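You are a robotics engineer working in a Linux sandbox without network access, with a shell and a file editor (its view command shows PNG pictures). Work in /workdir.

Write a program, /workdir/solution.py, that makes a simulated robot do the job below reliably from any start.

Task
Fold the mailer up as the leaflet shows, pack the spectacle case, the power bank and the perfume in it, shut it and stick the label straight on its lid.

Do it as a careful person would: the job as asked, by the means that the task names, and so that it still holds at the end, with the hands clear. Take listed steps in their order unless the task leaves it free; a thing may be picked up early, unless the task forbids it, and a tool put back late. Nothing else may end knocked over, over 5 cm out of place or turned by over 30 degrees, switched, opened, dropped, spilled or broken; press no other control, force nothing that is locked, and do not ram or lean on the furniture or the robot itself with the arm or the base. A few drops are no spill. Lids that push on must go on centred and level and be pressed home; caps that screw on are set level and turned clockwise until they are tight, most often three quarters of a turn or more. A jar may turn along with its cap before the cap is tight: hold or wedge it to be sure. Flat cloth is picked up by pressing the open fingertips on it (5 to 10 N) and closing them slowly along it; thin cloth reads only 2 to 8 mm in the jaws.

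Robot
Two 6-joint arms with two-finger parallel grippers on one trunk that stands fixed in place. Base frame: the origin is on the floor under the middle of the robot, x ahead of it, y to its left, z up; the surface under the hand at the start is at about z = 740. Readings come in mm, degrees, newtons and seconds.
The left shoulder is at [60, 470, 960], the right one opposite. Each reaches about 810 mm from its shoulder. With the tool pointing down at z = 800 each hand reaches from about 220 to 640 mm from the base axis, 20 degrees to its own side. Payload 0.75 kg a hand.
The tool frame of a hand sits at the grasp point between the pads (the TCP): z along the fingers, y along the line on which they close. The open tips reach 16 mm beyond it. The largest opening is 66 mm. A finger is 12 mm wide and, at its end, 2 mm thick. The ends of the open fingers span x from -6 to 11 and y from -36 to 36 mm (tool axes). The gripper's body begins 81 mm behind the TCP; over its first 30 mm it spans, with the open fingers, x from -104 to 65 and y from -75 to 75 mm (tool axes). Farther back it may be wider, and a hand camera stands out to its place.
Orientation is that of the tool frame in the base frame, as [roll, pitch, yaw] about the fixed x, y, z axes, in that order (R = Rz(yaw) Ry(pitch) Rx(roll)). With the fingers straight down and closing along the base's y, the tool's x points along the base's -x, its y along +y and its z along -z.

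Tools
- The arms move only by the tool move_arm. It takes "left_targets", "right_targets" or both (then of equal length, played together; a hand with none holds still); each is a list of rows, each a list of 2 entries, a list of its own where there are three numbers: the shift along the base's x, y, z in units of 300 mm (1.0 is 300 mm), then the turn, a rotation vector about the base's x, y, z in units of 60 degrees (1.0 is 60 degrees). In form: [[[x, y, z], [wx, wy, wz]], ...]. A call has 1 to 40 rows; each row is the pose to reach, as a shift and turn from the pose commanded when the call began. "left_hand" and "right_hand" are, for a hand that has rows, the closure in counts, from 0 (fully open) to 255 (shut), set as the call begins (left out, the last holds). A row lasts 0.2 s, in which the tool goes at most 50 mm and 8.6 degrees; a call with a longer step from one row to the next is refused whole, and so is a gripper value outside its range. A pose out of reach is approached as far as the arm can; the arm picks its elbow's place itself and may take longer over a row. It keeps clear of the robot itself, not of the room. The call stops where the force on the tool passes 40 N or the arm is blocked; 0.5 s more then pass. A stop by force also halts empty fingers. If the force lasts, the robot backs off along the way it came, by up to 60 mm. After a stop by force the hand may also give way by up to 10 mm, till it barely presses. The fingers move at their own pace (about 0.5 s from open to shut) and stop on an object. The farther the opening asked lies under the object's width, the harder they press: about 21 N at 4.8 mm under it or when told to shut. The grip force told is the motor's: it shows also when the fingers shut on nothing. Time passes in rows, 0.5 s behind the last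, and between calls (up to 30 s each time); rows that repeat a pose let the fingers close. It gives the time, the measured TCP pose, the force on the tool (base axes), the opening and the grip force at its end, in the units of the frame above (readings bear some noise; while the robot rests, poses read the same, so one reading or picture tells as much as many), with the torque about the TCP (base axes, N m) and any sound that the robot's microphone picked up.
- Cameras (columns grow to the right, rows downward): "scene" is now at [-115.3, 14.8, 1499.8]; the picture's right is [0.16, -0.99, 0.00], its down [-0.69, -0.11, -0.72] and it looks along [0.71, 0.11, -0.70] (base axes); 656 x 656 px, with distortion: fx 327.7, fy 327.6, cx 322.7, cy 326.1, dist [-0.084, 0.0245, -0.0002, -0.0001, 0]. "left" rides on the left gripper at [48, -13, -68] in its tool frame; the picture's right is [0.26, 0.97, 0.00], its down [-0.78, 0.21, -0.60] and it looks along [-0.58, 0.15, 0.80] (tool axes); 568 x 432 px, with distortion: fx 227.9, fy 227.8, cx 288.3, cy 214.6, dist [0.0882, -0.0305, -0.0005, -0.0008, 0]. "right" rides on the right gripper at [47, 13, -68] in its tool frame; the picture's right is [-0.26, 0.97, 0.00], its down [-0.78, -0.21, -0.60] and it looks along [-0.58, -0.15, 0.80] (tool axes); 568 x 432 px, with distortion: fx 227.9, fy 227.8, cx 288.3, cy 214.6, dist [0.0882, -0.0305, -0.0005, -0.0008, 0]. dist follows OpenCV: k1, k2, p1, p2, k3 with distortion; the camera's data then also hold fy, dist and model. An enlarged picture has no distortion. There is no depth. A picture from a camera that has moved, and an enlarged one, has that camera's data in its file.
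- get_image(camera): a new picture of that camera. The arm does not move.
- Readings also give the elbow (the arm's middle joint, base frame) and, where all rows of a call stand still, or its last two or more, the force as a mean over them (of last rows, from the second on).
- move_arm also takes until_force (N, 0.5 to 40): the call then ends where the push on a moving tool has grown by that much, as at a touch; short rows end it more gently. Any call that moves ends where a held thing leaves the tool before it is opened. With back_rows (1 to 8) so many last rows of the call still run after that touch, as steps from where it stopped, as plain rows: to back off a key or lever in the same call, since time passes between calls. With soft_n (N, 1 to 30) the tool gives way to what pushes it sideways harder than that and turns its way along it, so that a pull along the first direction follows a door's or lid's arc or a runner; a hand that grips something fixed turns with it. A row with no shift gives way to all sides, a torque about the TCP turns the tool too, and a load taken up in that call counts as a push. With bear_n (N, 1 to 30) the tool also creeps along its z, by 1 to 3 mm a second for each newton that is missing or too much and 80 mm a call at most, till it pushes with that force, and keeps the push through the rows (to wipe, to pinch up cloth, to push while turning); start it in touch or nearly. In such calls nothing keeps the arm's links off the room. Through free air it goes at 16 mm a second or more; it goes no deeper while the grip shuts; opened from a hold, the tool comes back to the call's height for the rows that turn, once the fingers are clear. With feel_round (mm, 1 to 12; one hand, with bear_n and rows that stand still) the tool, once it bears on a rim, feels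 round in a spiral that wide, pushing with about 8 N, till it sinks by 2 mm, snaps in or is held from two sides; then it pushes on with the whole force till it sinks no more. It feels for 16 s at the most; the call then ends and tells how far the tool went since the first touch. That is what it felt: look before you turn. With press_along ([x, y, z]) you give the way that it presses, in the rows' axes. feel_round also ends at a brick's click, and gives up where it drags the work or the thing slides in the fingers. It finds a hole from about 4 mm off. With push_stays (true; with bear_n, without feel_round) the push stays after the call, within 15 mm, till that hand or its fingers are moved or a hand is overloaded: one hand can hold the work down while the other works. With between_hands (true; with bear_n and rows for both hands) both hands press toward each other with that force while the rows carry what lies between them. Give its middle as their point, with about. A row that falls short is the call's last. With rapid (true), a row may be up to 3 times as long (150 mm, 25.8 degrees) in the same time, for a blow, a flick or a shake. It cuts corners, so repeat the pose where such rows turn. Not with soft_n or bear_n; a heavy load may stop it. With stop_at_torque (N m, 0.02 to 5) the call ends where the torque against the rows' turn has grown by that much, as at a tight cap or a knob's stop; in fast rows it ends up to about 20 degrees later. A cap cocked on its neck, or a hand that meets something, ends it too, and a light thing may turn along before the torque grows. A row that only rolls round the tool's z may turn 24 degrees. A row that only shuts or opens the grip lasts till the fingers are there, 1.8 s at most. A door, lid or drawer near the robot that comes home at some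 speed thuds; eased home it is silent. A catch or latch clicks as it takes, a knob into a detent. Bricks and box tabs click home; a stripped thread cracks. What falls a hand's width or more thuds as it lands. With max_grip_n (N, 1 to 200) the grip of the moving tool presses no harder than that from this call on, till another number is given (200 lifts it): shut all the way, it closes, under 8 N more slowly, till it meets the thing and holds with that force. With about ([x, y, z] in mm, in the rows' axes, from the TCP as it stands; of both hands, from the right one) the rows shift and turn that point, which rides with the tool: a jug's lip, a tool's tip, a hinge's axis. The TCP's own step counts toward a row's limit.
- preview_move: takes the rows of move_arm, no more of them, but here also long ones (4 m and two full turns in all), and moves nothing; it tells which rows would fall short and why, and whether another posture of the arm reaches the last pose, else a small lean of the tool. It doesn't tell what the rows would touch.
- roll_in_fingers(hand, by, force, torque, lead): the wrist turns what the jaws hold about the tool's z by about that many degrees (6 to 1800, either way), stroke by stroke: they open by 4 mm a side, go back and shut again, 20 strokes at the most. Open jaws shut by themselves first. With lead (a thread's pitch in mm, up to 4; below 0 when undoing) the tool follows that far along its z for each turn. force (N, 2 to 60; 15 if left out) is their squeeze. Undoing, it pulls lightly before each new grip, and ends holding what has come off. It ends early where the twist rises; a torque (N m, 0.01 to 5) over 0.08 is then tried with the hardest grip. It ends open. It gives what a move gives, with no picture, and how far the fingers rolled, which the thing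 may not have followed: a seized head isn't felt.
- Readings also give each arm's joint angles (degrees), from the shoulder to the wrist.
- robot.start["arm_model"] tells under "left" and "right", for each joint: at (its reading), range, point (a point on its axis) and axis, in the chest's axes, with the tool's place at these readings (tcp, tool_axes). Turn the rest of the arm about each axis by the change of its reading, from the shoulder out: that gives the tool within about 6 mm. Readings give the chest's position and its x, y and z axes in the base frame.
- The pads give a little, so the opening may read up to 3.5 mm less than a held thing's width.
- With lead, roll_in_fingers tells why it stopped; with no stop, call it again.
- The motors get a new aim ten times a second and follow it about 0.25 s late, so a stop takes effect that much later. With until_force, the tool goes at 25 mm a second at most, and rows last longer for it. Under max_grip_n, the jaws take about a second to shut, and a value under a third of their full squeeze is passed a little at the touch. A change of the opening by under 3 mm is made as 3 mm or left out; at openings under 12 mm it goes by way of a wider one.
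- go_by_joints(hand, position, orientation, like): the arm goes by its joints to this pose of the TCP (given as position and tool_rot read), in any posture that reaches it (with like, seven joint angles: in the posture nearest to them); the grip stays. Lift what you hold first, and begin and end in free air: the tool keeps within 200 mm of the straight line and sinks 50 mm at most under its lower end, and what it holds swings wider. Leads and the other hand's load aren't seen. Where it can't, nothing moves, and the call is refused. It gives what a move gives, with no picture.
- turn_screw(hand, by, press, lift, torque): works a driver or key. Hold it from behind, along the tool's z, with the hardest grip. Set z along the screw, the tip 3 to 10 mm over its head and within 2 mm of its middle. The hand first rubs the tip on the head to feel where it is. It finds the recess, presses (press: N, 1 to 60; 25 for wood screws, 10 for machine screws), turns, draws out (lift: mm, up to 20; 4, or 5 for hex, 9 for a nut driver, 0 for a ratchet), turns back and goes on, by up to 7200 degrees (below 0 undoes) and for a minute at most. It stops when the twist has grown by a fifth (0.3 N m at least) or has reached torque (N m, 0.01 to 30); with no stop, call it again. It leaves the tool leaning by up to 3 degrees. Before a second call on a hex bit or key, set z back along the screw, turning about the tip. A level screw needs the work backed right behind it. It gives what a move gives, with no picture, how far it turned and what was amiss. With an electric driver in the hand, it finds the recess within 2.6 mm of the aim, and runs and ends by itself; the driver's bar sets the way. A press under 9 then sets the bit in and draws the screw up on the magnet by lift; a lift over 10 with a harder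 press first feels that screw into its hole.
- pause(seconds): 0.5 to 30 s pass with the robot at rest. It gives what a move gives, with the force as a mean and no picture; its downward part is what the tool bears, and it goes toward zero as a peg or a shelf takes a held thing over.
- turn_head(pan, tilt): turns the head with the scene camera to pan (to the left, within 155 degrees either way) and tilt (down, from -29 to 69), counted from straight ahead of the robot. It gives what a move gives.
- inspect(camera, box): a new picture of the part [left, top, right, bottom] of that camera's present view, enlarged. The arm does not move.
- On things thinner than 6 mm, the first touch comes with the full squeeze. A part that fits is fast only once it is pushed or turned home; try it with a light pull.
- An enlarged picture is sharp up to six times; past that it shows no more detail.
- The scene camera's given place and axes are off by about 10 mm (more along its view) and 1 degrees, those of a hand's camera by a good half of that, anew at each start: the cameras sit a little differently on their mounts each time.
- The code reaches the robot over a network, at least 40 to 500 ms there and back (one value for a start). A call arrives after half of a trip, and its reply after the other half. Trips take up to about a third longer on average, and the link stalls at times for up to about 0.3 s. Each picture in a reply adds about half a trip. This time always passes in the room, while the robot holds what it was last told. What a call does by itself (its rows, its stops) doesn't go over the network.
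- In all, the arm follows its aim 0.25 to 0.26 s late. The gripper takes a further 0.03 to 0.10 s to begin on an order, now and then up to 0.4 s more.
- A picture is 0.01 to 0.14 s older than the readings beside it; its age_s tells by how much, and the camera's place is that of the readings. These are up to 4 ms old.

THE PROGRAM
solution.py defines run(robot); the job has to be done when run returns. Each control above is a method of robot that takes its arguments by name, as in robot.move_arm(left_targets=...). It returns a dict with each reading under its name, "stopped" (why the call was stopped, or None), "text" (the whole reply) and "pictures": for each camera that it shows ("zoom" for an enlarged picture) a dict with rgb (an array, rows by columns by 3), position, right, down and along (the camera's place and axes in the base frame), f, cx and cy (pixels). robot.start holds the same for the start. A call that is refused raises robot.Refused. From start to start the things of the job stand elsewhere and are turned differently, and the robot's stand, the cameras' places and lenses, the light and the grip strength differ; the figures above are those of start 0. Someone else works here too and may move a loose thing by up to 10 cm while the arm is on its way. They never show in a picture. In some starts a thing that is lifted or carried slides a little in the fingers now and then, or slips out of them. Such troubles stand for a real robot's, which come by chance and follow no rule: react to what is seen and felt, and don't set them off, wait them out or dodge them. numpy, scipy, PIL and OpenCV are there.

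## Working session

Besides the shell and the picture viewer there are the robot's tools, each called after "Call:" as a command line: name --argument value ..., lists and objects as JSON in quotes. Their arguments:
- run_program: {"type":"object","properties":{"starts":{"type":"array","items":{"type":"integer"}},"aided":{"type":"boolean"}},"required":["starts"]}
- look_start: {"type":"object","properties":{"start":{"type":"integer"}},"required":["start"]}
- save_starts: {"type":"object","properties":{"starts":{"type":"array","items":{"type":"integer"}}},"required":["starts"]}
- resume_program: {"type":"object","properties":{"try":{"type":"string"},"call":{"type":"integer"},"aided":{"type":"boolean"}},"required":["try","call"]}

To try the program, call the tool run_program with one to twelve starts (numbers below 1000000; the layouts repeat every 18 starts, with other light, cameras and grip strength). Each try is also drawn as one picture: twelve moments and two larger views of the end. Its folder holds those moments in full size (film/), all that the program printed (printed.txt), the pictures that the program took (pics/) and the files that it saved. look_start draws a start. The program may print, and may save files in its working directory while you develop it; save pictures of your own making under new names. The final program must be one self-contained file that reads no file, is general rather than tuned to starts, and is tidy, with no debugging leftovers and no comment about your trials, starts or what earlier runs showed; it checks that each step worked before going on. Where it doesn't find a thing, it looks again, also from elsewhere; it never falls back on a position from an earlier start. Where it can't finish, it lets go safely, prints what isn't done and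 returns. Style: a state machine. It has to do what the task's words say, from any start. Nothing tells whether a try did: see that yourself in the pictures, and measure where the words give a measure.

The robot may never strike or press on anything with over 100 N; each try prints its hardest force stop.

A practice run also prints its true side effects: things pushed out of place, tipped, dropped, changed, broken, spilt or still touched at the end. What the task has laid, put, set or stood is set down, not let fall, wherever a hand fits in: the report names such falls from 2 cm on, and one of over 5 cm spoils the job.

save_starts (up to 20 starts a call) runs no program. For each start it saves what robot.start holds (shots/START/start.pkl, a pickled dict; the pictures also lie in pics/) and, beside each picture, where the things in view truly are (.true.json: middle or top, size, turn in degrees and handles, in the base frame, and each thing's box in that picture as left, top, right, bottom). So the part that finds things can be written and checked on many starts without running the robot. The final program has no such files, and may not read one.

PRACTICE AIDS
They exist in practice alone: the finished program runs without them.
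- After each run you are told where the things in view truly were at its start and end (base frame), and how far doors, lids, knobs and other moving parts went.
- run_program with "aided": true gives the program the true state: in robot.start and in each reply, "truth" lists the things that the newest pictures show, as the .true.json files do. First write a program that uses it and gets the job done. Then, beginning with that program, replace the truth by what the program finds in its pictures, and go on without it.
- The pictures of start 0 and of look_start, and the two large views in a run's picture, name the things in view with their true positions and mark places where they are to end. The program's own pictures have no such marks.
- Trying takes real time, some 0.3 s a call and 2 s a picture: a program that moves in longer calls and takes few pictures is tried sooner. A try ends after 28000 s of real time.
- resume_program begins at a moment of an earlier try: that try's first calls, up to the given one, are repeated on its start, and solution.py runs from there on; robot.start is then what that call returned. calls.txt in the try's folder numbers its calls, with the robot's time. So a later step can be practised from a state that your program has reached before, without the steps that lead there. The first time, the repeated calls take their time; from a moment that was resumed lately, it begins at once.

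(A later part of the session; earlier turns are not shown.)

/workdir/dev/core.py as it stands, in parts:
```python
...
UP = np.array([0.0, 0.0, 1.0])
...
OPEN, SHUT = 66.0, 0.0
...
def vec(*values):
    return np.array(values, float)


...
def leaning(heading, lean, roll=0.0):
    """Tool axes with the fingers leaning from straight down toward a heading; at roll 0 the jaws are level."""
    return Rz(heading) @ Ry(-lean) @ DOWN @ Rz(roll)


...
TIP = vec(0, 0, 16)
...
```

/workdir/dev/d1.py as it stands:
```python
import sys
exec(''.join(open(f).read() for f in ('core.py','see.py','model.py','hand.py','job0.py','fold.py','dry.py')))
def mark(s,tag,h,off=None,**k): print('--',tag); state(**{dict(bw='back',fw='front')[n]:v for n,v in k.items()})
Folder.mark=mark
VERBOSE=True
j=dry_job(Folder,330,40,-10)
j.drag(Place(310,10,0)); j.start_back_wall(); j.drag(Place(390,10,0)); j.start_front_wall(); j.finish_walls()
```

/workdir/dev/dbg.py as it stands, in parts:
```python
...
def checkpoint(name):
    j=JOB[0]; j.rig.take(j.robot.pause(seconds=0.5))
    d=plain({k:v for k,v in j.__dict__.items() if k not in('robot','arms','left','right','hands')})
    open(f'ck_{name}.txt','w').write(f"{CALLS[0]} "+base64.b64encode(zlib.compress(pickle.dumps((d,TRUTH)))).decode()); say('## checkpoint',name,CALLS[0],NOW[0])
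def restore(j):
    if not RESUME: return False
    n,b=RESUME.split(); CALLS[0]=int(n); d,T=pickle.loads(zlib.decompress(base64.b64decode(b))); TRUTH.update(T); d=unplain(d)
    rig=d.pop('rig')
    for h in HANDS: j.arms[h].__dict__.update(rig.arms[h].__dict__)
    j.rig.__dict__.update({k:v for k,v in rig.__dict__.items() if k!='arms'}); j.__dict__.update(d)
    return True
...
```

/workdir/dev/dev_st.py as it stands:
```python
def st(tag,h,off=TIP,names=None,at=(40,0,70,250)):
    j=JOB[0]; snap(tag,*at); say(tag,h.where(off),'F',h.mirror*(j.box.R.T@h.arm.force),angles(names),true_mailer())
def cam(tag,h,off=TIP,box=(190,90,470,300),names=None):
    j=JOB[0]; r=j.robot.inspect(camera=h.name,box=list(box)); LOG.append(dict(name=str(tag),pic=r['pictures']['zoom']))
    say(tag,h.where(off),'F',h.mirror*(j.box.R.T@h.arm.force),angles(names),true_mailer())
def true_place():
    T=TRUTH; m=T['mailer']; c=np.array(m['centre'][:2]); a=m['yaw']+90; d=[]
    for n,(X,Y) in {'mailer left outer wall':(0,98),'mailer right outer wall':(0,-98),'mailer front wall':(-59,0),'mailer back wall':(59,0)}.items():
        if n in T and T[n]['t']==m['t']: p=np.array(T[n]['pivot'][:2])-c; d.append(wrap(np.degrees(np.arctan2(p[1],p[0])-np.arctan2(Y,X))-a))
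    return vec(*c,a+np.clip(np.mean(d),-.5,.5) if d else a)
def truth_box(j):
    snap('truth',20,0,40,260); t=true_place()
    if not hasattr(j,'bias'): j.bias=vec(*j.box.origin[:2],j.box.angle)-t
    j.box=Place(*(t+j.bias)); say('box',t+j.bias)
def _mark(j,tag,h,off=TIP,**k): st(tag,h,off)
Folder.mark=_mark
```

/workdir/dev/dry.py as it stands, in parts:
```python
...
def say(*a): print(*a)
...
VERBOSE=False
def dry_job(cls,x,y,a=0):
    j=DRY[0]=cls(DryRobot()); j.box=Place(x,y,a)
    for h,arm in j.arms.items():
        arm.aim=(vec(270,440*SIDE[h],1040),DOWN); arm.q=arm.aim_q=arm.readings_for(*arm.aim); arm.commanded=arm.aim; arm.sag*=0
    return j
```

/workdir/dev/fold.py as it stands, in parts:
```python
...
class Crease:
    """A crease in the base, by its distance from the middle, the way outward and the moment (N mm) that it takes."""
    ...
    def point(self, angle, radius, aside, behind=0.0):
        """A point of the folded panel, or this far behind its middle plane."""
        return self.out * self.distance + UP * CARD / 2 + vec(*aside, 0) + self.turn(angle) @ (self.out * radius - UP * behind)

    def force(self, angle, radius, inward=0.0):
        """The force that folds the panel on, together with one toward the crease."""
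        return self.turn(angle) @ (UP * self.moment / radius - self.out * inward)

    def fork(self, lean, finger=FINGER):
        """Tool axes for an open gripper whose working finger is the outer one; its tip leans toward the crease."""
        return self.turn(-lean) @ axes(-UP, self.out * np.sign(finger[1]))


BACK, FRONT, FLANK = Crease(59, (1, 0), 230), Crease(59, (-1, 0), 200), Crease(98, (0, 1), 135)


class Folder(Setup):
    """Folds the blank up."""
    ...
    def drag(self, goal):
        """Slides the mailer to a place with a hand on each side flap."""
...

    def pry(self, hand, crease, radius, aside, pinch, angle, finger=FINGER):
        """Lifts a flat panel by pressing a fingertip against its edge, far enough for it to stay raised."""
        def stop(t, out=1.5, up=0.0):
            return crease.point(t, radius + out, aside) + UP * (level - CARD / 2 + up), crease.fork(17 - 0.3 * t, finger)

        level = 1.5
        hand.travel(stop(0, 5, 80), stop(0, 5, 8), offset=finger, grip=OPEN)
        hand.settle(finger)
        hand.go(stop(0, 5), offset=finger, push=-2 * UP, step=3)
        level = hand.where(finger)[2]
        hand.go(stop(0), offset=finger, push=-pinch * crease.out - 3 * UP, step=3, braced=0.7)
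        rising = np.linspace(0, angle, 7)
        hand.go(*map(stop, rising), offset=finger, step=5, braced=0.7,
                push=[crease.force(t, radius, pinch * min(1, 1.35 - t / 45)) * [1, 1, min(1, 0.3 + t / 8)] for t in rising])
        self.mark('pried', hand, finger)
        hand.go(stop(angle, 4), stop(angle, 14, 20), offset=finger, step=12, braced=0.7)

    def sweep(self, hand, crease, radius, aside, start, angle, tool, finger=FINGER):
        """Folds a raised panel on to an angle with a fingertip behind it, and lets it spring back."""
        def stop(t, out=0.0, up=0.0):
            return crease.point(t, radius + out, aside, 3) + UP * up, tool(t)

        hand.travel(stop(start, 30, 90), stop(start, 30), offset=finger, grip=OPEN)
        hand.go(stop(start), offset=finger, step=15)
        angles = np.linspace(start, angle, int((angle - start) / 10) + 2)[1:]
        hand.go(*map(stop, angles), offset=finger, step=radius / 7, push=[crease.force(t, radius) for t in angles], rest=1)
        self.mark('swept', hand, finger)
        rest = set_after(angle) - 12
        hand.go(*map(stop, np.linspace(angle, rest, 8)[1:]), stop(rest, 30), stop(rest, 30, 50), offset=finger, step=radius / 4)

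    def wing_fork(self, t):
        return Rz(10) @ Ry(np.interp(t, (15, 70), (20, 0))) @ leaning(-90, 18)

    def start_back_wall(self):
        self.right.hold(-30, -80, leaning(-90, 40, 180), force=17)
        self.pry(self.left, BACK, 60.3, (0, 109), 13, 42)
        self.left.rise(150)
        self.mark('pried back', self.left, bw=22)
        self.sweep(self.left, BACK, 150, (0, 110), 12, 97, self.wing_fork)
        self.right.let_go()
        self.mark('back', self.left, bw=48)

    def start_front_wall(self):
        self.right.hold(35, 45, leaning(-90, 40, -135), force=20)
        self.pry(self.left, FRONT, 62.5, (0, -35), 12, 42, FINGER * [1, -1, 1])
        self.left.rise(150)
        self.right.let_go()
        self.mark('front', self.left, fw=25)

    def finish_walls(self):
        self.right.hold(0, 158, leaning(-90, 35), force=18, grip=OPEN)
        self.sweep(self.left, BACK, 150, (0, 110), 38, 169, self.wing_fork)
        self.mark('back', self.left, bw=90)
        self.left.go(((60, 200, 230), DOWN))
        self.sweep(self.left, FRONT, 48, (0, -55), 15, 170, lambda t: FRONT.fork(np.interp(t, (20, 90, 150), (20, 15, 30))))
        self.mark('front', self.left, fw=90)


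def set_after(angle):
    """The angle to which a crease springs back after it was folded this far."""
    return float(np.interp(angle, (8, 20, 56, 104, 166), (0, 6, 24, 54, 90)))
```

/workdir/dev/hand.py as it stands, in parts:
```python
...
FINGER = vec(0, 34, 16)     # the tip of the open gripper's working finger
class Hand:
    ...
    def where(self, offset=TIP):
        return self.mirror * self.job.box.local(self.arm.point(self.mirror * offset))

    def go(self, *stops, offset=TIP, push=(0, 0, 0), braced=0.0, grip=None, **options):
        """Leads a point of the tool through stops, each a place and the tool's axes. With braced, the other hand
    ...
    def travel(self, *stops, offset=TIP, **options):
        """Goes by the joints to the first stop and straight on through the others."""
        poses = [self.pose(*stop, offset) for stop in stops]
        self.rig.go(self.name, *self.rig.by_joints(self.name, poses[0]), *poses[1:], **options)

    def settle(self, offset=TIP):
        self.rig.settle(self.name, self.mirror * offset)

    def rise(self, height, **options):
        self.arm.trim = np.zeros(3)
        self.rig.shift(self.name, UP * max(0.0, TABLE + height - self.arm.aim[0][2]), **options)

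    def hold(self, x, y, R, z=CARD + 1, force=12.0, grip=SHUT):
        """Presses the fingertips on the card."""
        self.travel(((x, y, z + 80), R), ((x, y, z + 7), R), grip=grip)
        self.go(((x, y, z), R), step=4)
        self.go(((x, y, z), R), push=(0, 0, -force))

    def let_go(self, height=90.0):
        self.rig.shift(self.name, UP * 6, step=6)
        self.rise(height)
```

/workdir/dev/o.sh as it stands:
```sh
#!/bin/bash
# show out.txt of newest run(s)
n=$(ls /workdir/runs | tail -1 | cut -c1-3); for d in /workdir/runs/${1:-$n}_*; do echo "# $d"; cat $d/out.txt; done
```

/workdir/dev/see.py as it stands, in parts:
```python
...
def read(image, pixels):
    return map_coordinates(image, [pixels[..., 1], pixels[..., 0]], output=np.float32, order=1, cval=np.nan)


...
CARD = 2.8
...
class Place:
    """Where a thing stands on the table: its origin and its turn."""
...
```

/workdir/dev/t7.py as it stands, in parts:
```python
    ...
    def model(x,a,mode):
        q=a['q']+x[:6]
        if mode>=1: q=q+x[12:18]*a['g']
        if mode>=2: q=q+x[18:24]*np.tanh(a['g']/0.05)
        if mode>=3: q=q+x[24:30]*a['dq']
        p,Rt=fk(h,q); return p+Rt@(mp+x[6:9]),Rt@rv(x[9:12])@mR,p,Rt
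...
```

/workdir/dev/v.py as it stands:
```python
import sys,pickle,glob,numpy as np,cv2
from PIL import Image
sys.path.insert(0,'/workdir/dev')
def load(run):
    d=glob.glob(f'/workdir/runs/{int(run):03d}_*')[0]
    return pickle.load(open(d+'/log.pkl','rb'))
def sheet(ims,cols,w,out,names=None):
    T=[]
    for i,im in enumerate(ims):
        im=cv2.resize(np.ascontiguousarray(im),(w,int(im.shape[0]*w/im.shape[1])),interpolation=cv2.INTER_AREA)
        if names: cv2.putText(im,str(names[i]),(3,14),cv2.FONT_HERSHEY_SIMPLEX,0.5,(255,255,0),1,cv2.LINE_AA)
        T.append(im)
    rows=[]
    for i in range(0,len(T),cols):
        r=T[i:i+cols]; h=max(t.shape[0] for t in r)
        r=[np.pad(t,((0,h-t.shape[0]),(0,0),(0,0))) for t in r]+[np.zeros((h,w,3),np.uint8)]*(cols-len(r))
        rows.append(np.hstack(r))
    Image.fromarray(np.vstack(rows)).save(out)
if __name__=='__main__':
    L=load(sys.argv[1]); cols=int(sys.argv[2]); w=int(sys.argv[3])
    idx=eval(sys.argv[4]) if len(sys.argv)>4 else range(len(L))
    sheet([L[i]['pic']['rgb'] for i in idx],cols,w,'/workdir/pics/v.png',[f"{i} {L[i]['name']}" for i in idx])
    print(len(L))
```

```bash
cd /workdir/dev; python3 - <<'E'
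s=open('fold.py').read()
a=s.index("    def sweep("); b=s.index("    def wing_fork")
s=s[:a]+'''    def sweep(self, hand, crease, radius, aside, start, angle, tool, away, finger=FINGER):
        """Folds a raised panel on to an angle with a fingertip behind it, and lets it spring back."""
        def stop(t, out=0.0, by=(0, 0, 0)):
            return crease.point(t, radius + out, aside, 3) + by, tool(t)

        hand.travel(stop(start, 24, away), stop(start, 24), offset=finger, grip=OPEN)
        hand.go(stop(start), offset=finger, step=15)
        angles = np.linspace(start, angle, int((angle - start) / 10) + 2)[1:]
        hand.go(*map(stop, angles), offset=finger, step=radius / 7, push=[crease.force(t, radius) for t in angles], rest=1)
        self.mark('swept', hand, finger)
        rest = set_after(angle) - 12
        hand.go(*map(stop, np.linspace(angle, rest, 8)[1:]), stop(rest, 24), stop(rest, 24, away), offset=finger, step=radius / 4)

'''+s[b:]
s=s.replace("12, 97, self.wing_fork)","12, 97, self.wing_fork, (0, 60, 40))")
s=s.replace("38, 169, self.wing_fork)","40, 169, self.wing_fork, (0, 60, 0))")
s=s.replace("(20, 15, 30))))","(20, 15, 30))),\n                   (0, 0, 80), FINGER * [1, -1, 1])")
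s=s.replace("lambda t: FRONT.fork(np.interp(t, (20, 90, 150), (20, 15, 30)))","lambda t: FRONT.fork(np.interp(t, (20, 90, 150), (20, 15, 30)), FINGER * [1, -1, 1])")
open('fold.py','w').write(s)
E
sed -i 's/VERBOSE=True/VERBOSE=False/' d1.py; python3 d1.py
```

```text
pry:800 l n=14 [ 71. 109.  45.] [ 46.  38.  84.   4.  61. -46.] other=18
pry:800 r n=14 [-30.  80.   4.] [62. 47. 87. 64. 19. 96.] other=18
-- pried
pry:803 l n=6 [ 80. 109.  74.] [ 45.  37.  81.   3.  66. -46.] other=18
pry:803 r n=6 [-30.  80.   4.] [62. 47. 87. 64. 19. 96.] other=18
-- pried back
sweep:810 l n=6 [198. 104.  46.] [ 29.  59.  46.  27.  79. -54.]  ROOM=11
-- swept
-- back
pry:794 l n=10 [-94. -35.  19.] [ 71.  48.  71. -19.  56.  -9.] platform=5
pry:796 l n=3 [-94. -35.  11.] [ 71.  49.  71. -20.  55.  -9.] platform=4
pry:798 l n=5 [-90. -35.  11.] [ 70.  49.  71. -20.  55.  -9.] platform=5 other=24
pry:798 r n=5 [ 35. -45.   4.] [39. 47. 89. 63. 34. 33.] other=24
pry:800 l n=14 [-73. -35.  47.] [ 64.  50.  60.  -4.  68. -24.] platform=8 other=8
pry:800 r n=14 [ 35. -45.   4.] [39. 47. 89. 63. 34. 33.] other=9
-- pried
pry:803 l n=5 [-82. -35.  75.] [ 65.  47.  60.  -4.  71. -24.] other=9
pry:803 r n=5 [ 35. -45.   4.] [39. 47. 89. 63. 34. 33.] other=10
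let_go:656 r n=2 [ 35. -45.  78.] [39. 37. 89. 53. 39. 45.] other=21
-- front
hold:650 r n=28 [   0. -158.   11.] [  31.   34.  112.   66.   32. -116.] other=21
sweep:810 l n=13 [161. 104. 117.] [ 29.  61.  29.  21.  88. -50.] far=-10 ROOM=9
sweep:811 l n=2 [143. 104. 102.] [ 30.  54.  45.  21.  79. -52.] far=-0
sweep:813 l n=27 [-121.  104.   33.] [ 56.  22. 120.  20.  22. -41.] platform=8
-- swept
-- back
sweep:810 l n=18 [-97. -55.  29.] [ 73.  51.  66. -22.  60.  -6.] platform=1
sweep:811 l n=2 [-74. -55.  23.] [ 71.  53.  62. -22.  60.  -9.] r.front/finger=-2
sweep:813 l n=28 [ 17. -55.  30.] [ 65.  59.  52. -32.  60. -11.] other=-9 r.front/finger=-2 ROOM=11
-- swept
sweep:816 l n=18 [-44. -55. 160.] [ 66.  48.  44. -15.  82. -23.] other=-7 ROOM=12
-- front
```

```bash
cd /workdir/dev; sed -i 's/self.right.hold(0, 158, leaning(-90, 35), force=18, grip=OPEN)/self.right.hold(0, 158, leaning(-90, 40), force=22, grip=OPEN)/; s/self.sweep(self.left, FRONT, 48, (0, -55)/self.sweep(self.left, FRONT, 48, (0, -35)/' fold.py
cat > e16.py <<'E'
@guarded
def run(robot):
    j=JOB[0]=Folder(robot); rig=j.rig; restore(j); truth_box(j)
    j.drag(Place(310,10,0)); truth_box(j); checkpoint('a')
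    j.start_back_wall(); truth_box(j); checkpoint('b')
    j.drag(Place(395,10,0)); truth_box(j); checkpoint('c')
    j.start_front_wall(); truth_box(j); checkpoint('d')
    j.finish_walls(); truth_box(j); checkpoint('e')
E
cat > b.sh <<'E'
#!/bin/bash
# b.sh exp.py [RUN name startN]
e=$1; shift
CK="$*" /workdir/dev/mk.sh core.py see.py model.py hand.py job0.py fold.py $(cat /workdir/dev/more.txt 2>/dev/null) dbg.py dev_st.py $e
E
chmod +x b.sh; ./b.sh e16.py 013 cal start8
```

```text
resume 013_start8 call 43
```

Call:
resume_program --try "013_start8" --call 43 --aided true

```text
start 8: the program ran to its end; ended at 246 s after 79 calls; force stops 0; side effects: lp box right roll is still touched; picture: runs/025_start8/film.png
truly, at the start (base frame, mm): mailer middle [331.0, 29.0, 741.0], turned -85.0 degrees; spectacle case middle [365.0, 404.0, 753.0], turned -94.0 degrees; mailer inside top [335.0, 29.0, 743.0], turned -85.0 degrees; power bank middle [522.0, 293.0, 750.0], turned -154.0 degrees; perfume middle [411.0, 292.0, 753.0], turned -17.0 degrees; label middle [397.0, -391.0, 815.0], turned -86.0 degrees; mailer left inner wall middle [315.0, 227.0, 741.0], turned to 0.0 degrees (shut 90.0, open 0.0); mailer right front ear middle [251.0, -99.0, 741.0], turned to -0.0 degrees (shut 90.0, open 0.0); mailer right outer wall middle [341.0, -101.0, 741.0], turned to -0.0 degrees (shut 90.0, open 0.0); mailer left wall top middle [318.0, 193.0, 741.0], turned to 0.0 degrees (shut 90.0, open 0.0); mailer front wall middle [241.0, 21.0, 741.0], turned to 0.0 degrees (shut 90.0, open 0.0); mailer left back ear middle [410.0, 156.0, 741.0], turned to 0.0 degrees (shut 90.0, open 0.0); mailer right wall top middle [343.0, -136.0, 741.0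], turned to 0.0 degrees (shut 90.0, open 0.0); mailer left lid wing middle [501.0, 153.0, 741.0], turned to 0.0 degrees (shut 90.0, open 0.0); mailer right inner wall middle [346.0, -170.0, 741.0], turned to 0.0 degrees (shut 90.0, open 0.0); mailer left outer wall middle [320.0, 158.0, 741.0], turned to -0.0 degrees (shut 90.0, open 0.0)
truly, at the end (base frame, mm): mailer middle [395.0, 13.0, 742.0], turned -90.0 degrees; spectacle case middle [365.0, 404.0, 753.0], turned -94.0 degrees; mailer inside top [399.0, 13.0, 743.0], turned -90.0 degrees; power bank middle [522.0, 293.0, 750.0], turned -154.0 degrees; perfume middle [411.0, 292.0, 753.0], turned -17.0 degrees; label middle [397.0, -391.0, 815.0], turned -86.0 degrees; mailer right wall top middle [394.0, -152.0, 741.0], turned to -0.4 degrees (shut 90.0, open 0.0); mailer right inner wall middle [394.0, -186.0, 741.0], turned to 0.5 degrees (shut 90.0, open 0.0); mailer right outer wall middle [394.0, -117.0, 742.0], turned to -0.0 degrees (shut 90.0, open 0.0); mailer right front ear middle [306.0, -108.0, 747.0], turned to 0.0 degrees (shut 90.0, open 0.0); mailer right back ear middle [484.0, -109.0, 742.0], turned to 0.0 degrees (shut 90.0, open 0.0); mailer front wall middle [305.0, 13.0, 747.0], turned to 10.0 degrees (shut 90.0, open 0.0); mailer right lid wing middle [575.0, -98.0, 742.0], turned to 0.5 degrees (shut 90.0, open 0.0); mailer back wall middle [486.0, 12.0, 742.0], turned to 0.0 degrees (shut 90.0, open 0.0); mailer left front ear middle [307.0, 134.0, 747.0], turned to 0.0 degrees (shut 90.0, open 0.0); label feeder middle [447.0, -388.0, 777.0], turned -86.0 degrees
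truly, parts that move: mailer left inner wall turns from 90 (shut) to 0 (open) degrees: 0 at the start, 0 to 0 on the way, -0 at the end; mailer right front ear turns from 90 (shut) to 0 (open) degrees: -0 at the start, -0 to -0 on the way, 0 at the end; mailer right outer wall turns from 90 (shut) to 0 (open) degrees: -0 at the start, -0 to -0 on the way, -0 at the end; mailer left wall top turns from 90 (shut) to 0 (open) degrees: 0 at the start, 0 to 0.4 on the way, 0.4 at the end; mailer front wall turns from 90 (shut) to 0 (open) degrees: 0 at the start, 0 to 10.1 on the way, 10 at the end; mailer left back ear turns from 90 (shut) to 0 (open) degrees: 0 at the start, 0 to 0.1 on the way, 0.1 at the end; mailer right wall top turns from 90 (shut) to 0 (open) degrees: 0 at the start, -0.4 to 0.4 on the way, -0.4 at the end; mailer left lid wing turns from 90 (shut) to 0 (open) degrees: 0 at the start, 0 to 0 on the way, 0 at the end
```

```bash
cd /workdir/dev; ./o.sh; python3 v.py $(ls ../runs | tail -1 | cut -c1-3) 4 400
```

```text
# /workdir/runs/025_start8
box [334.1  31.1   5.3]
box [313.1  10.1   0.3]
## checkpoint a 53 100.6
pried [ 87.8 100.4  35.3] F [ 5.3 -3.1 -2. ]  [314.  10.   2.]
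pried back [ 78.9 108.5 130.7] F [-0.  -1.4 -2.2]  [314.  10.   2.]
swept [ 41.  109.1 148.4] F [ 3.  -2.9 -0.3]  [314.  10.   2.]
back [166.3 167.3 149.9] F [ 4.7 -2.8 -1.3]  [313.   9.   2.]
box [316.1  11.1   2.6]
## checkpoint b 77 146.4
box [394.1  10.1   0.1]
## checkpoint c 86 164.4
pried [-81.4 -26.2  48.7] F [-2.7  5.5  0.9] fw=10 [392.  10.  -1.]
front [-81.8 -34.8 134. ] F [ 0.2 -1.6 -1.6] fw=10 [391.   9.  -1.]
box [394.1  11.1   0.1]
## checkpoint d 104 197.1
swept [-89.3 112.2  29.8] F [ 0.1 -1.1  2.2] fw=10 [395.  13.   0.]
back [ 65.1 166.8 169.5] F [ 3.5 -2.5 -0.9] fw=10 [395.  13.   0.]
swept [ -9.8 -31.    8.4] F [-0.1  2.   1.4] fw=10 [395.  13.   0.]
front [-44.9 -34.8 159.6] F [-0.4 -0.4 -2.6] fw=10 [395.  13.   0.]
box [398.1  15.1   0.1]
## checkpoint e 122 246.1
real 212 robot 246.1 calls 122
16
```

View /workdir/pics/v.png

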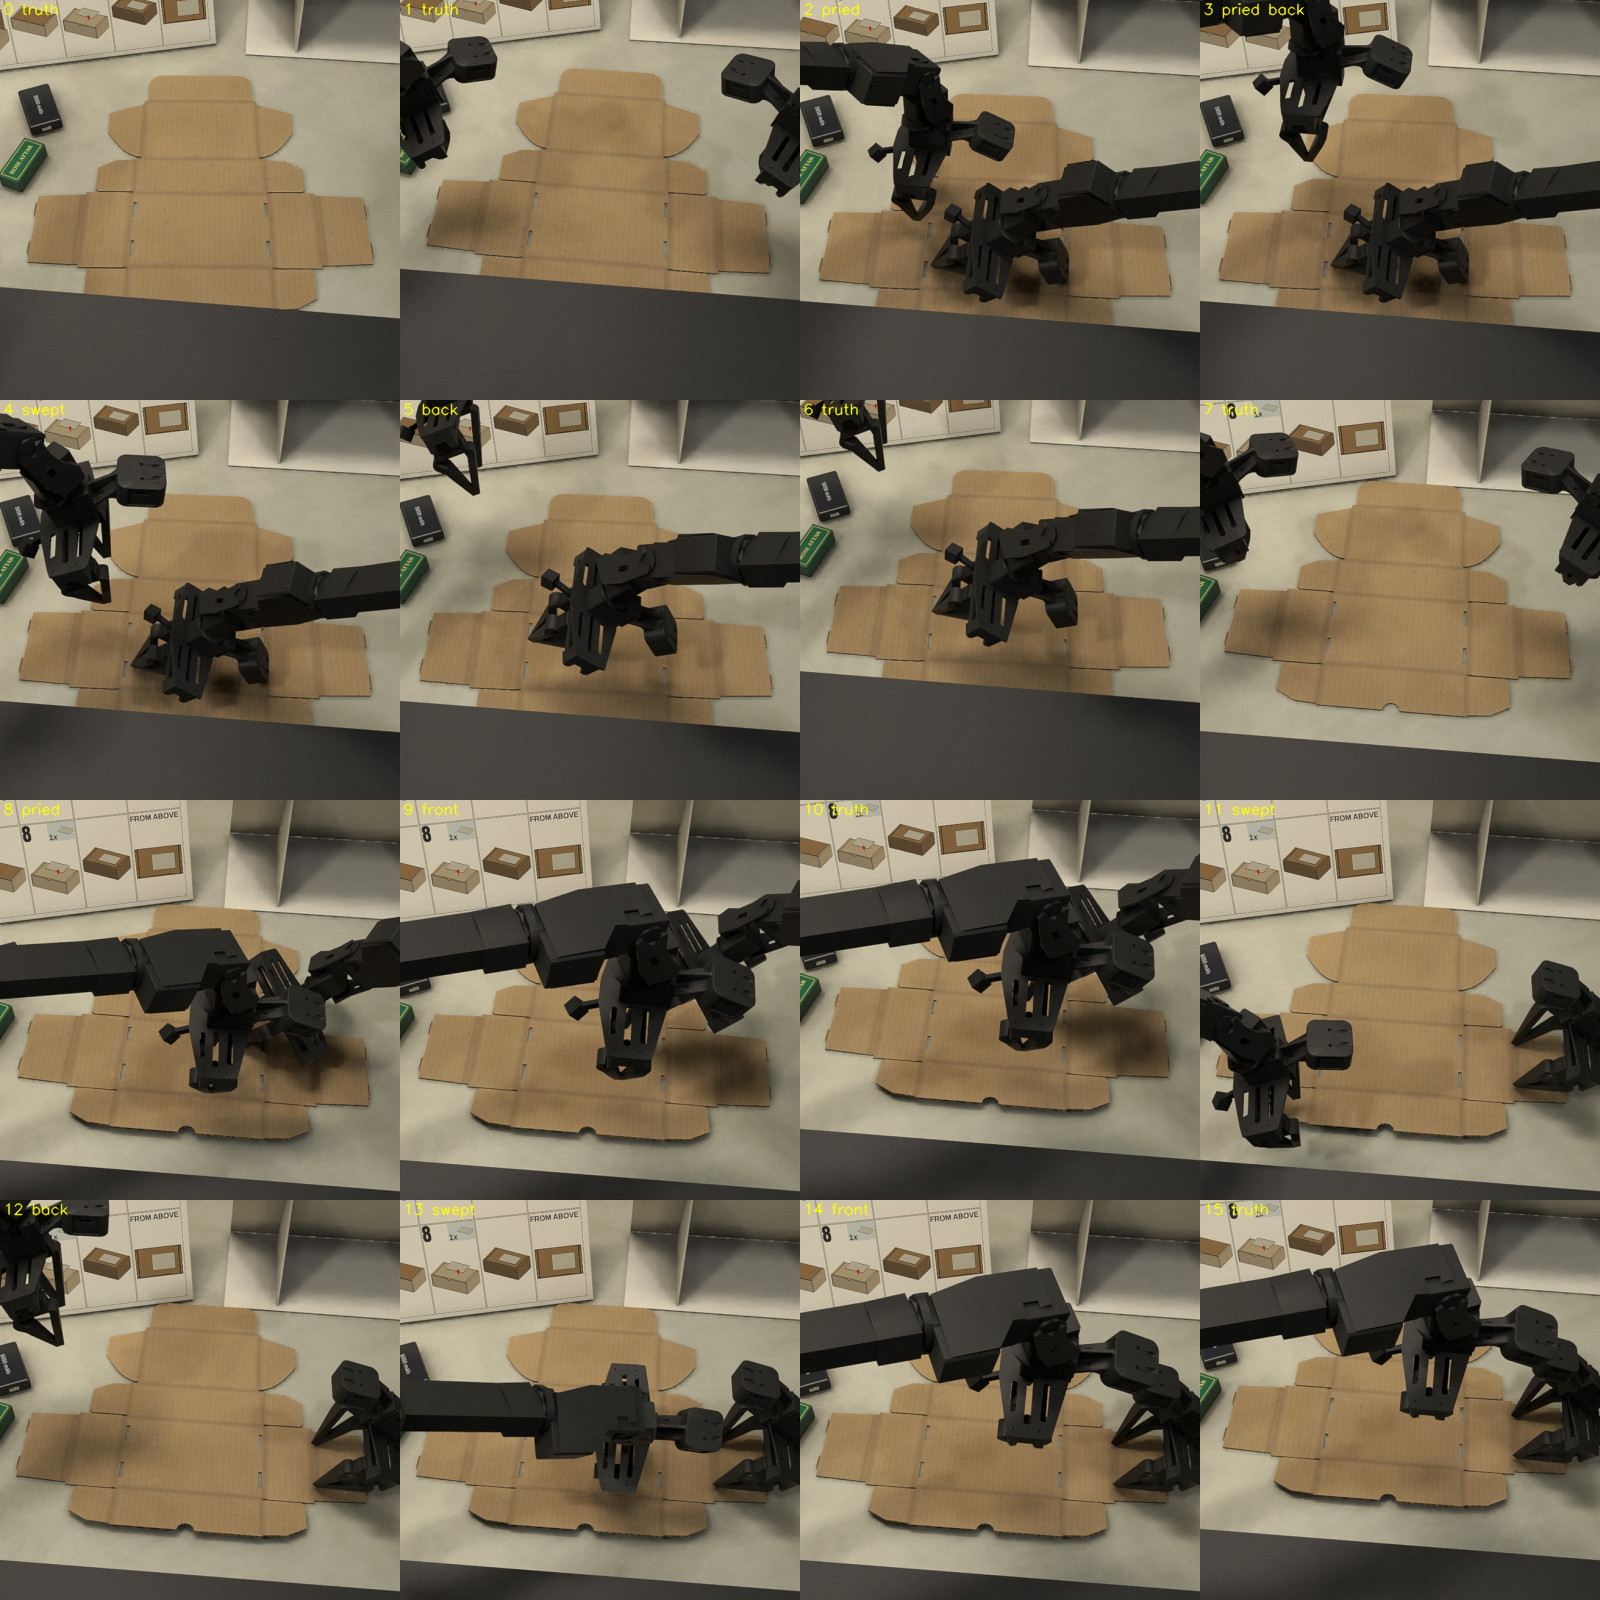

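```bash
cd /workdir/dev
python3 - <<'E'
s=open('fold.py').read()
a=s.index("    def pry("); b=s.index("    def sweep(")
s=s[:a]+'''    def pry(self, hand, crease, radius, aside, pinch, angle=26, finger=FINGER):
        """Raises a flat panel a little by pressing a fingertip against its edge."""
        def stop(t, out=1.5, up=0.0):
            return crease.point(t, radius + out, aside) + UP * (level - CARD / 2 + up), crease.fork(15 - 0.2 * t, finger)

        level = 1.0
        hand.travel(stop(0, 6, 70), stop(0, 6, 8), offset=finger, grip=OPEN)
        hand.settle(finger)
        hand.go(stop(0, 5), offset=finger, push=-4 * UP, step=4)
        level = hand.where(finger)[2]
        self.mark('land', hand, finger)
        hand.go(stop(0), offset=finger, push=-pinch * crease.out - 5 * UP, step=3, braced=0.7)
        self.mark('in', hand, finger)
        rising = np.linspace(0, angle, 5)
        hand.go(*map(stop, rising), offset=finger, step=8, braced=0.7,
                push=[crease.force(t, radius, pinch) * [1, 1, min(1, 0.3 + t / 8)] for t in rising])
        self.mark('pried', hand, finger)
        say('   polar', crease.polar(hand.where(finger)), radius)
        hand.go(stop(angle, 4), stop(angle, 14, 20), offset=finger, step=12, braced=0.7)

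'''+s[b:]
s=s.replace('''    def force(self''','''    def polar(self, point):
        """The angle and the radius at which a point lies."""
        out, up = point @ self.out - self.distance, point[2] - CARD / 2
        return vec(np.degrees(np.arctan2(up, out)), np.hypot(out, up))

    def force(self''')
s=s.replace("Crease(98, (0, 1), 135)","Crease(98, (0, 1), 135)\nWING, ROLL = Crease(86.5, (0, 1), 105), Crease(164.5, (0, 1), 112)")
open('fold.py','w').write(s)
E
cat > e17.py <<'E'
Folder.mark=lambda j,tag,h,off=TIP,**k: cam(tag,h,off)
@guarded
def run(robot):
    j=JOB[0]=Folder(robot); rig=j.rig; restore(j); L,R=j.hands
    R.hold(190,20,leaning(-70,40,90),force=15)
    j.pry(L,WING,53.5,(193,0),9); L.rise(100); R.let_go(); truth_box(j); say(angles())
    R.hold(0,-120,leaning(-75,40,90),force=15)
    j.pry(L,ROLL,61.5,(0,0),8); L.rise(100); R.let_go(); truth_box(j); say(angles())
    R.go(((0,190,120),leaning(-75,20,90)))
    L.hold(0,-120,leaning(-75,40,90),force=15)
    j.pry(R,ROLL,61.5,(0,0),8); R.rise(100); L.let_go(); truth_box(j); say(angles())
    checkpoint('b')
E
cat > d3.py <<'E'
import sys
exec(''.join(open(f).read() for f in ('core.py','see.py','model.py','hand.py','job0.py','fold.py','dry.py')))
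def mark(s,tag,h,off=None,**k): print('--',tag)
JOB=[None]; guarded=lambda f:f; restore=truth_box=checkpoint=angles=snap=st=cam=true_mailer=lambda *a,**k:None
X0=eval(sys.argv[2]); VERBOSE=len(sys.argv)>3
_F=Folder
src=open(sys.argv[1]).read().replace('Folder(robot)','dry_job(Folder,*X0)')
exec(src); Folder.mark=mark; run(None)
E
python3 d3.py e17.py 310,10,0 v | grep -v '^--'
```

```text
hold:650 r n=30 [190. -20.  11.] [  40.   52.   75.   49.   25. -160.] 
hold:651 r n=2 [190. -20.   4.] [  40.   53.   75.   51.   25. -162.] 
hold:652 r n=5 [190. -20.   4.] [  40.   53.   75.   51.   25. -162.] 
pry:800 l n=17 [193. 113.  18.] [33. 49. 69. 16. 54. 25.] 
pry:802 l n=3 [193. 112.  10.] [33. 50. 69. 16. 53. 25.] 
pry:805 l n=4 [193. 109.  10.] [34. 51. 68. 16. 54. 25.] 
pry:805 r n=4 [190. -20.   4.] [  40.   53.   75.   51.   25. -162.] 
pry:808 l n=6 [193. 102.  31.] [36. 51. 62.  9. 61. 32.] 
pry:808 r n=6 [190. -20.   4.] [  40.   53.   75.   51.   25. -162.] 
   polar [26. 55.] 53.5
pry:812 l n=7 [193. 114.  56.] [35. 47. 64.  9. 63. 31.] 
pry:812 r n=7 [190. -20.   4.] [  40.   53.   75.   51.   25. -162.] 
run:6 l n=1 [193. 114.  84.] [35. 45. 63.  9. 67. 32.] 
let_go:655 r n=5 [190. -20.  10.] [  40.   52.   75.   50.   25. -161.] 
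let_go:656 r n=2 [190. -20.  78.] [  40.   44.   75.   40.   30. -150.] 
None
hold:650 r n=11 [ -0. 120.  11.] [  65.   52.   75.   25.   15. -122.] platform=0 other=20
hold:651 r n=2 [ -0. 120.   4.] [  65.   53.   75.   26.   14. -123.] platform=-3
hold:652 r n=5 [ -0. 120.   4.] [  65.   53.   75.   26.   14. -123.] platform=-3
pry:800 l n=10 [ -0. 199.  18.] [ 39.  21. 127.  28.  25.  15.] other=11 items=-4
pry:802 l n=3 [ -0. 198.  10.] [ 39.  22. 127.  29.  24.  14.] other=13 items=-7
pry:805 l n=3 [ -0. 195.  10.] [ 40.  23. 126.  29.  24.  14.] other=11 items=-7
pry:805 r n=3 [ -0. 120.   4.] [  65.   53.   75.   26.   14. -123.] platform=-3 other=10
pry:808 l n=6 [ -0. 188.  34.] [ 43.  20. 122.  13.  32.  32.] other=2 items=-6
pry:808 r n=6 [ -0. 120.   4.] [  65.   53.   75.   26.   14. -123.] platform=-3 other=3
   polar [26. 63.] 61.5
pry:812 l n=6 [  0. 199.  60.] [ 42.  15. 123.  12.  36.  32.] other=3
pry:812 r n=6 [ -0. 120.   4.] [  65.   53.   75.   26.   14. -123.] platform=-3 other=4
run:8 l n=1 [ -0. 199.  84.] [ 42.  11. 122.  11.  41.  34.] other=24
let_go:655 r n=5 [  0. 120.  10.] [  65.   52.   75.   25.   15. -122.] platform=-3 other=23
let_go:656 r n=2 [ -0. 120.  78.] [  65.   44.   75.   17.   21. -114.] other=5
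None
run:9 r n=8 [   0. -190.  120.] [  43.    5.  124.   18.   35. -135.] 
hold:650 l n=28 [   0. -120.   11.] [  64.   49.   81.   34.   12. -132.] platform=0 Q5=12
hold:651 l n=2 [   0. -120.    4.] [  64.   50.   81.   36.   12. -134.] platform=-3 Q5=12
hold:652 l n=5 [   0. -120.    4.] [  64.   50.   81.   36.   12. -134.] platform=-3 Q5=12
pry:800 r n=30 [   0. -199.   18.] [ 42.  22. 124.  26.  26.  19.] other=13
pry:802 r n=3 [  -0. -198.   10.] [ 42.  24. 124.  27.  25.  18.] other=13
pry:805 r n=3 [  -0. -195.   10.] [ 43.  24. 123.  27.  25.  19.] other=11
pry:805 l n=3 [   0. -120.    4.] [  64.   50.   81.   36.   12. -134.] platform=-3 other=10 Q5=12
pry:808 r n=6 [   0. -188.   34.] [ 46.  21. 119.  12.  33.  36.] other=2
pry:808 l n=6 [   0. -120.    4.] [  64.   50.   81.   36.   12. -134.] platform=-3 other=3 Q5=12
   polar [26. 63.] 61.5
pry:812 r n=6 [  -0. -199.   60.] [ 44.  17. 120.  12.  37.  35.] other=3
pry:812 l n=6 [   0. -120.    4.] [  64.   50.   81.   36.   12. -134.] platform=-3 other=4 Q5=12
run:11 r n=1 [  -0. -199.   84.] [ 44.  13. 119.  11.  41.  37.] other=24
let_go:655 l n=5 [   0. -120.   10.] [  64.   49.   81.   35.   12. -132.] platform=-3 other=23 Q5=12
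let_go:656 l n=2 [   0. -120.   78.] [  64.   41.   82.   22.   19. -119.] other=5
None
```

```bash
cd /workdir/dev; cat > e17.py <<'E'
Folder.mark=lambda j,tag,h,off=TIP,**k: cam(tag,h,off)
@guarded
def run(robot):
    j=JOB[0]=Folder(robot); rig=j.rig; restore(j); L,R=j.hands
    R.hold(190,20,leaning(-70,40,-90),force=15)
    j.pry(L,WING,53.5,(193,0),9); L.rise(100); R.let_go(); truth_box(j); say(angles())
    R.hold(0,-40,leaning(-75,30,-90),force=15)
    j.pry(L,FLANK,128,(0,0),6,20); L.rise(100); R.let_go(); truth_box(j); say(angles())
    R.go(((0,190,120),leaning(-75,20,-90)))
    L.hold(0,-110,leaning(-75,40,-90),force=18)
    j.pry(R,ROLL,61.5,(0,0),8); R.rise(100); L.let_go(); truth_box(j); say(angles())
    checkpoint('b')
E
python3 d3.py e17.py 310,10,0 | grep -v '^--' | grep -v items; ./b.sh e17.py 025 a start8
```

```text
   polar [26. 55.] 53.5
None
   polar [ 20. 129.] 128
None
hold:650 l n=10 [  -0. -110.   11.] [64. 48. 84. 40. 11. 42.]  Q5=11
hold:651 l n=2 [  -0. -110.    4.] [64. 49. 84. 42. 11. 39.]  Q5=11
hold:652 l n=6 [  -0. -110.    4.] [64. 49. 84. 42. 11. 39.]  Q5=11
pry:800 r n=6 [  -0. -199.   18.] [ 42.  22. 124.  26.  26.  19.] other=23
pry:802 r n=3 [  -0. -198.   10.] [ 42.  24. 124.  27.  25.  18.] other=23
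pry:805 r n=3 [  -0. -195.   10.] [ 43.  24. 123.  27.  25.  19.] other=20
pry:805 l n=3 [  -0. -110.    4.] [64. 49. 84. 42. 11. 39.] other=19 Q5=11
pry:808 r n=6 [   0. -188.   34.] [ 46.  21. 119.  12.  33.  36.] other=10
pry:808 l n=6 [  -0. -110.    4.] [64. 49. 84. 42. 11. 39.] other=10 Q5=11
   polar [26. 63.] 61.5
pry:812 r n=6 [  -0. -199.   60.] [ 44.  17. 120.  12.  37.  35.] other=10
pry:812 l n=6 [  -0. -110.    4.] [64. 49. 84. 42. 11. 39.] other=11 Q5=11
let_go:655 l n=6 [  -0. -110.   10.] [64. 48. 84. 40. 11. 42.]  Q5=11
let_go:656 l n=2 [  -0. -110.   78.] [64. 40. 84. 24. 18. 58.] other=15
None
resume 025_start8 call 53
```

Call:
resume_program --try "025_start8" --call 53 --aided true

```text
start 8: the program ran to its end; ended at 186 s after 55 calls; force stops 0; side effects: none; picture: runs/026_start8/film.png
truly, at the start (base frame, mm): mailer middle [331.0, 29.0, 741.0], turned -85.0 degrees; spectacle case middle [365.0, 404.0, 753.0], turned -94.0 degrees; mailer inside top [335.0, 29.0, 743.0], turned -85.0 degrees; power bank middle [522.0, 293.0, 750.0], turned -154.0 degrees; perfume middle [411.0, 292.0, 753.0], turned -17.0 degrees; label middle [397.0, -391.0, 815.0], turned -86.0 degrees; mailer left inner wall middle [315.0, 227.0, 741.0], turned to 0.0 degrees (shut 90.0, open 0.0); mailer right front ear middle [251.0, -99.0, 741.0], turned to -0.0 degrees (shut 90.0, open 0.0); mailer right outer wall middle [341.0, -101.0, 741.0], turned to -0.0 degrees (shut 90.0, open 0.0); mailer left wall top middle [318.0, 193.0, 741.0], turned to 0.0 degrees (shut 90.0, open 0.0); mailer front wall middle [241.0, 21.0, 741.0], turned to 0.0 degrees (shut 90.0, open 0.0); mailer left back ear middle [410.0, 156.0, 741.0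], turned to 0.0 degrees (shut 90.0, open 0.0); mailer right wall top middle [343.0, -136.0, 741.0], turned to 0.0 degrees (shut 90.0, open 0.0); mailer left lid wing middle [501.0, 153.0, 741.0], turned to 0.0 degrees (shut 90.0, open 0.0); mailer right inner wall middle [346.0, -170.0, 741.0], turned to 0.0 degrees (shut 90.0, open 0.0); mailer left outer wall middle [320.0, 158.0, 741.0], turned to -0.0 degrees (shut 90.0, open 0.0)
truly, at the end (base frame, mm): mailer middle [311.0, 10.0, 742.0], turned -91.0 degrees; spectacle case middle [365.0, 404.0, 753.0], turned -94.0 degrees; mailer inside top [315.0, 10.0, 743.0], turned -91.0 degrees; power bank middle [522.0, 293.0, 750.0], turned -154.0 degrees; perfume middle [411.0, 292.0, 753.0], turned -17.0 degrees; label middle [397.0, -391.0, 815.0], turned -86.0 degrees; mailer right outer wall middle [310.0, -120.0, 742.0], turned to 0.0 degrees (shut 90.0, open 0.0); mailer right inner wall middle [309.0, -189.0, 742.0], turned to 0.1 degrees (shut 90.0, open 0.0); mailer right wall top middle [309.0, -154.0, 742.0], turned to 0.0 degrees (shut 90.0, open 0.0); mailer right front ear middle [221.0, -110.0, 742.0], turned to 0.0 degrees (shut 90.0, open 0.0); mailer right back ear middle [399.0, -112.0, 742.0], turned to 0.0 degrees (shut 90.0, open 0.0); mailer front wall middle [221.0, 11.0, 742.0], turned to 0.0 degrees (shut 90.0, open 0.0); mailer back wall middle [402.0, 10.0, 742.0], turned to -0.0 degrees (shut 90.0, open 0.0); mailer right lid wing middle [490.0, -102.0, 742.0], turned to 0.1 degrees (shut 90.0, open 0.0); mailer lid middle [490.0, 9.0, 742.0], turned to 0.0 degrees (shut 90.0, open 0.0); mailer left outer wall middle [312.0, 140.0, 742.0], turned to 0.5 degrees (shut 90.0, open 0.0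)
truly, parts that move: mailer left inner wall turns from 90 (shut) to 0 (open) degrees: 0 at the start, 0 to 12.8 on the way, 0.1 at the end; mailer right front ear turns from 90 (shut) to 0 (open) degrees: -0 at the start, -0 to -0 on the way, 0 at the end; mailer right outer wall turns from 90 (shut) to 0 (open) degrees: -0 at the start, -0 to -0 on the way, 0 at the end; mailer left wall top turns from 90 (shut) to 0 (open) degrees: 0 at the start, -0.1 to 13.4 on the way, -0.1 at the end; mailer front wall turns from 90 (shut) to 0 (open) degrees: 0 at the start, 0 to 0 on the way, 0 at the end; mailer left back ear turns from 90 (shut) to 0 (open) degrees: 0 at the start, 0 to 0 on the way, 0 at the end; mailer right wall top turns from 90 (shut) to 0 (open) degrees: 0 at the start, 0 to 13.5 on the way, 0 at the end; mailer left lid wing turns from 90 (shut) to 0 (open) degrees: 0 at the start, 0 to 26.7 on the way, 8.6 at the end
```

```bash
cd /workdir/dev; cat > s.sh <<'E'
#!/bin/bash
cd /workdir/dev; ./o.sh; python3 v.py $(ls ../runs | tail -1 | cut -c1-3) "$@"
E
chmod +x s.sh; ./s.sh 4 360
```

```text
# /workdir/runs/026_start8
land [192.6 145.7   2.3] F [-7.2  4.9 10.6]  [312.   9.   0.]
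in [193.  142.1   2.5] F [-5.6 12.2  6.2]  [312.   9.   0.]
pried [192.7 136.9  26.9] F [-6.3 11.8  2.3] llw=27 [312.   9.   0.]
   polar [26.8 56.5] 53.5
box [314.1  11.1   0.6]
llw=9
land [  0.6 230.9   1.1] F [-1.1  1.1  2.4] llw=9? [312.  10.   0.]
in [  0.5 228.9   1.1] F [-3.5  8.8  5.7] llw=9? [312.  10.   0.]
pried [  0.3 217.8  46.2] F [-1.   4.1 -2.3] liw=13 llw=9? low=8 lwt=13 [312.  10.   0.]
   polar [ 20.5 128. ] 128
box [314.1  10.1   0.4]
llw=9? low=1
land [ -1.7 234.1   1.1] F [-0.6  1.8  8.9] llw=9? [311.   8.   0.]
in [ -3.5 228.1   1.2] F [-2.9  8.8  4.1] llw=9? [311.   8.   0.]
pried [ -3.8 221.7  30.1] F [-1.4  6.1 -1. ] llw=9? riw=13 rwt=14 [311.   8.   0.]
   polar [26.6 64. ] 61.5
box [314.1  12.1   0.1]
llw=9?
## checkpoint b 108 185.7
real 110 robot 185.7 calls 108
12
```

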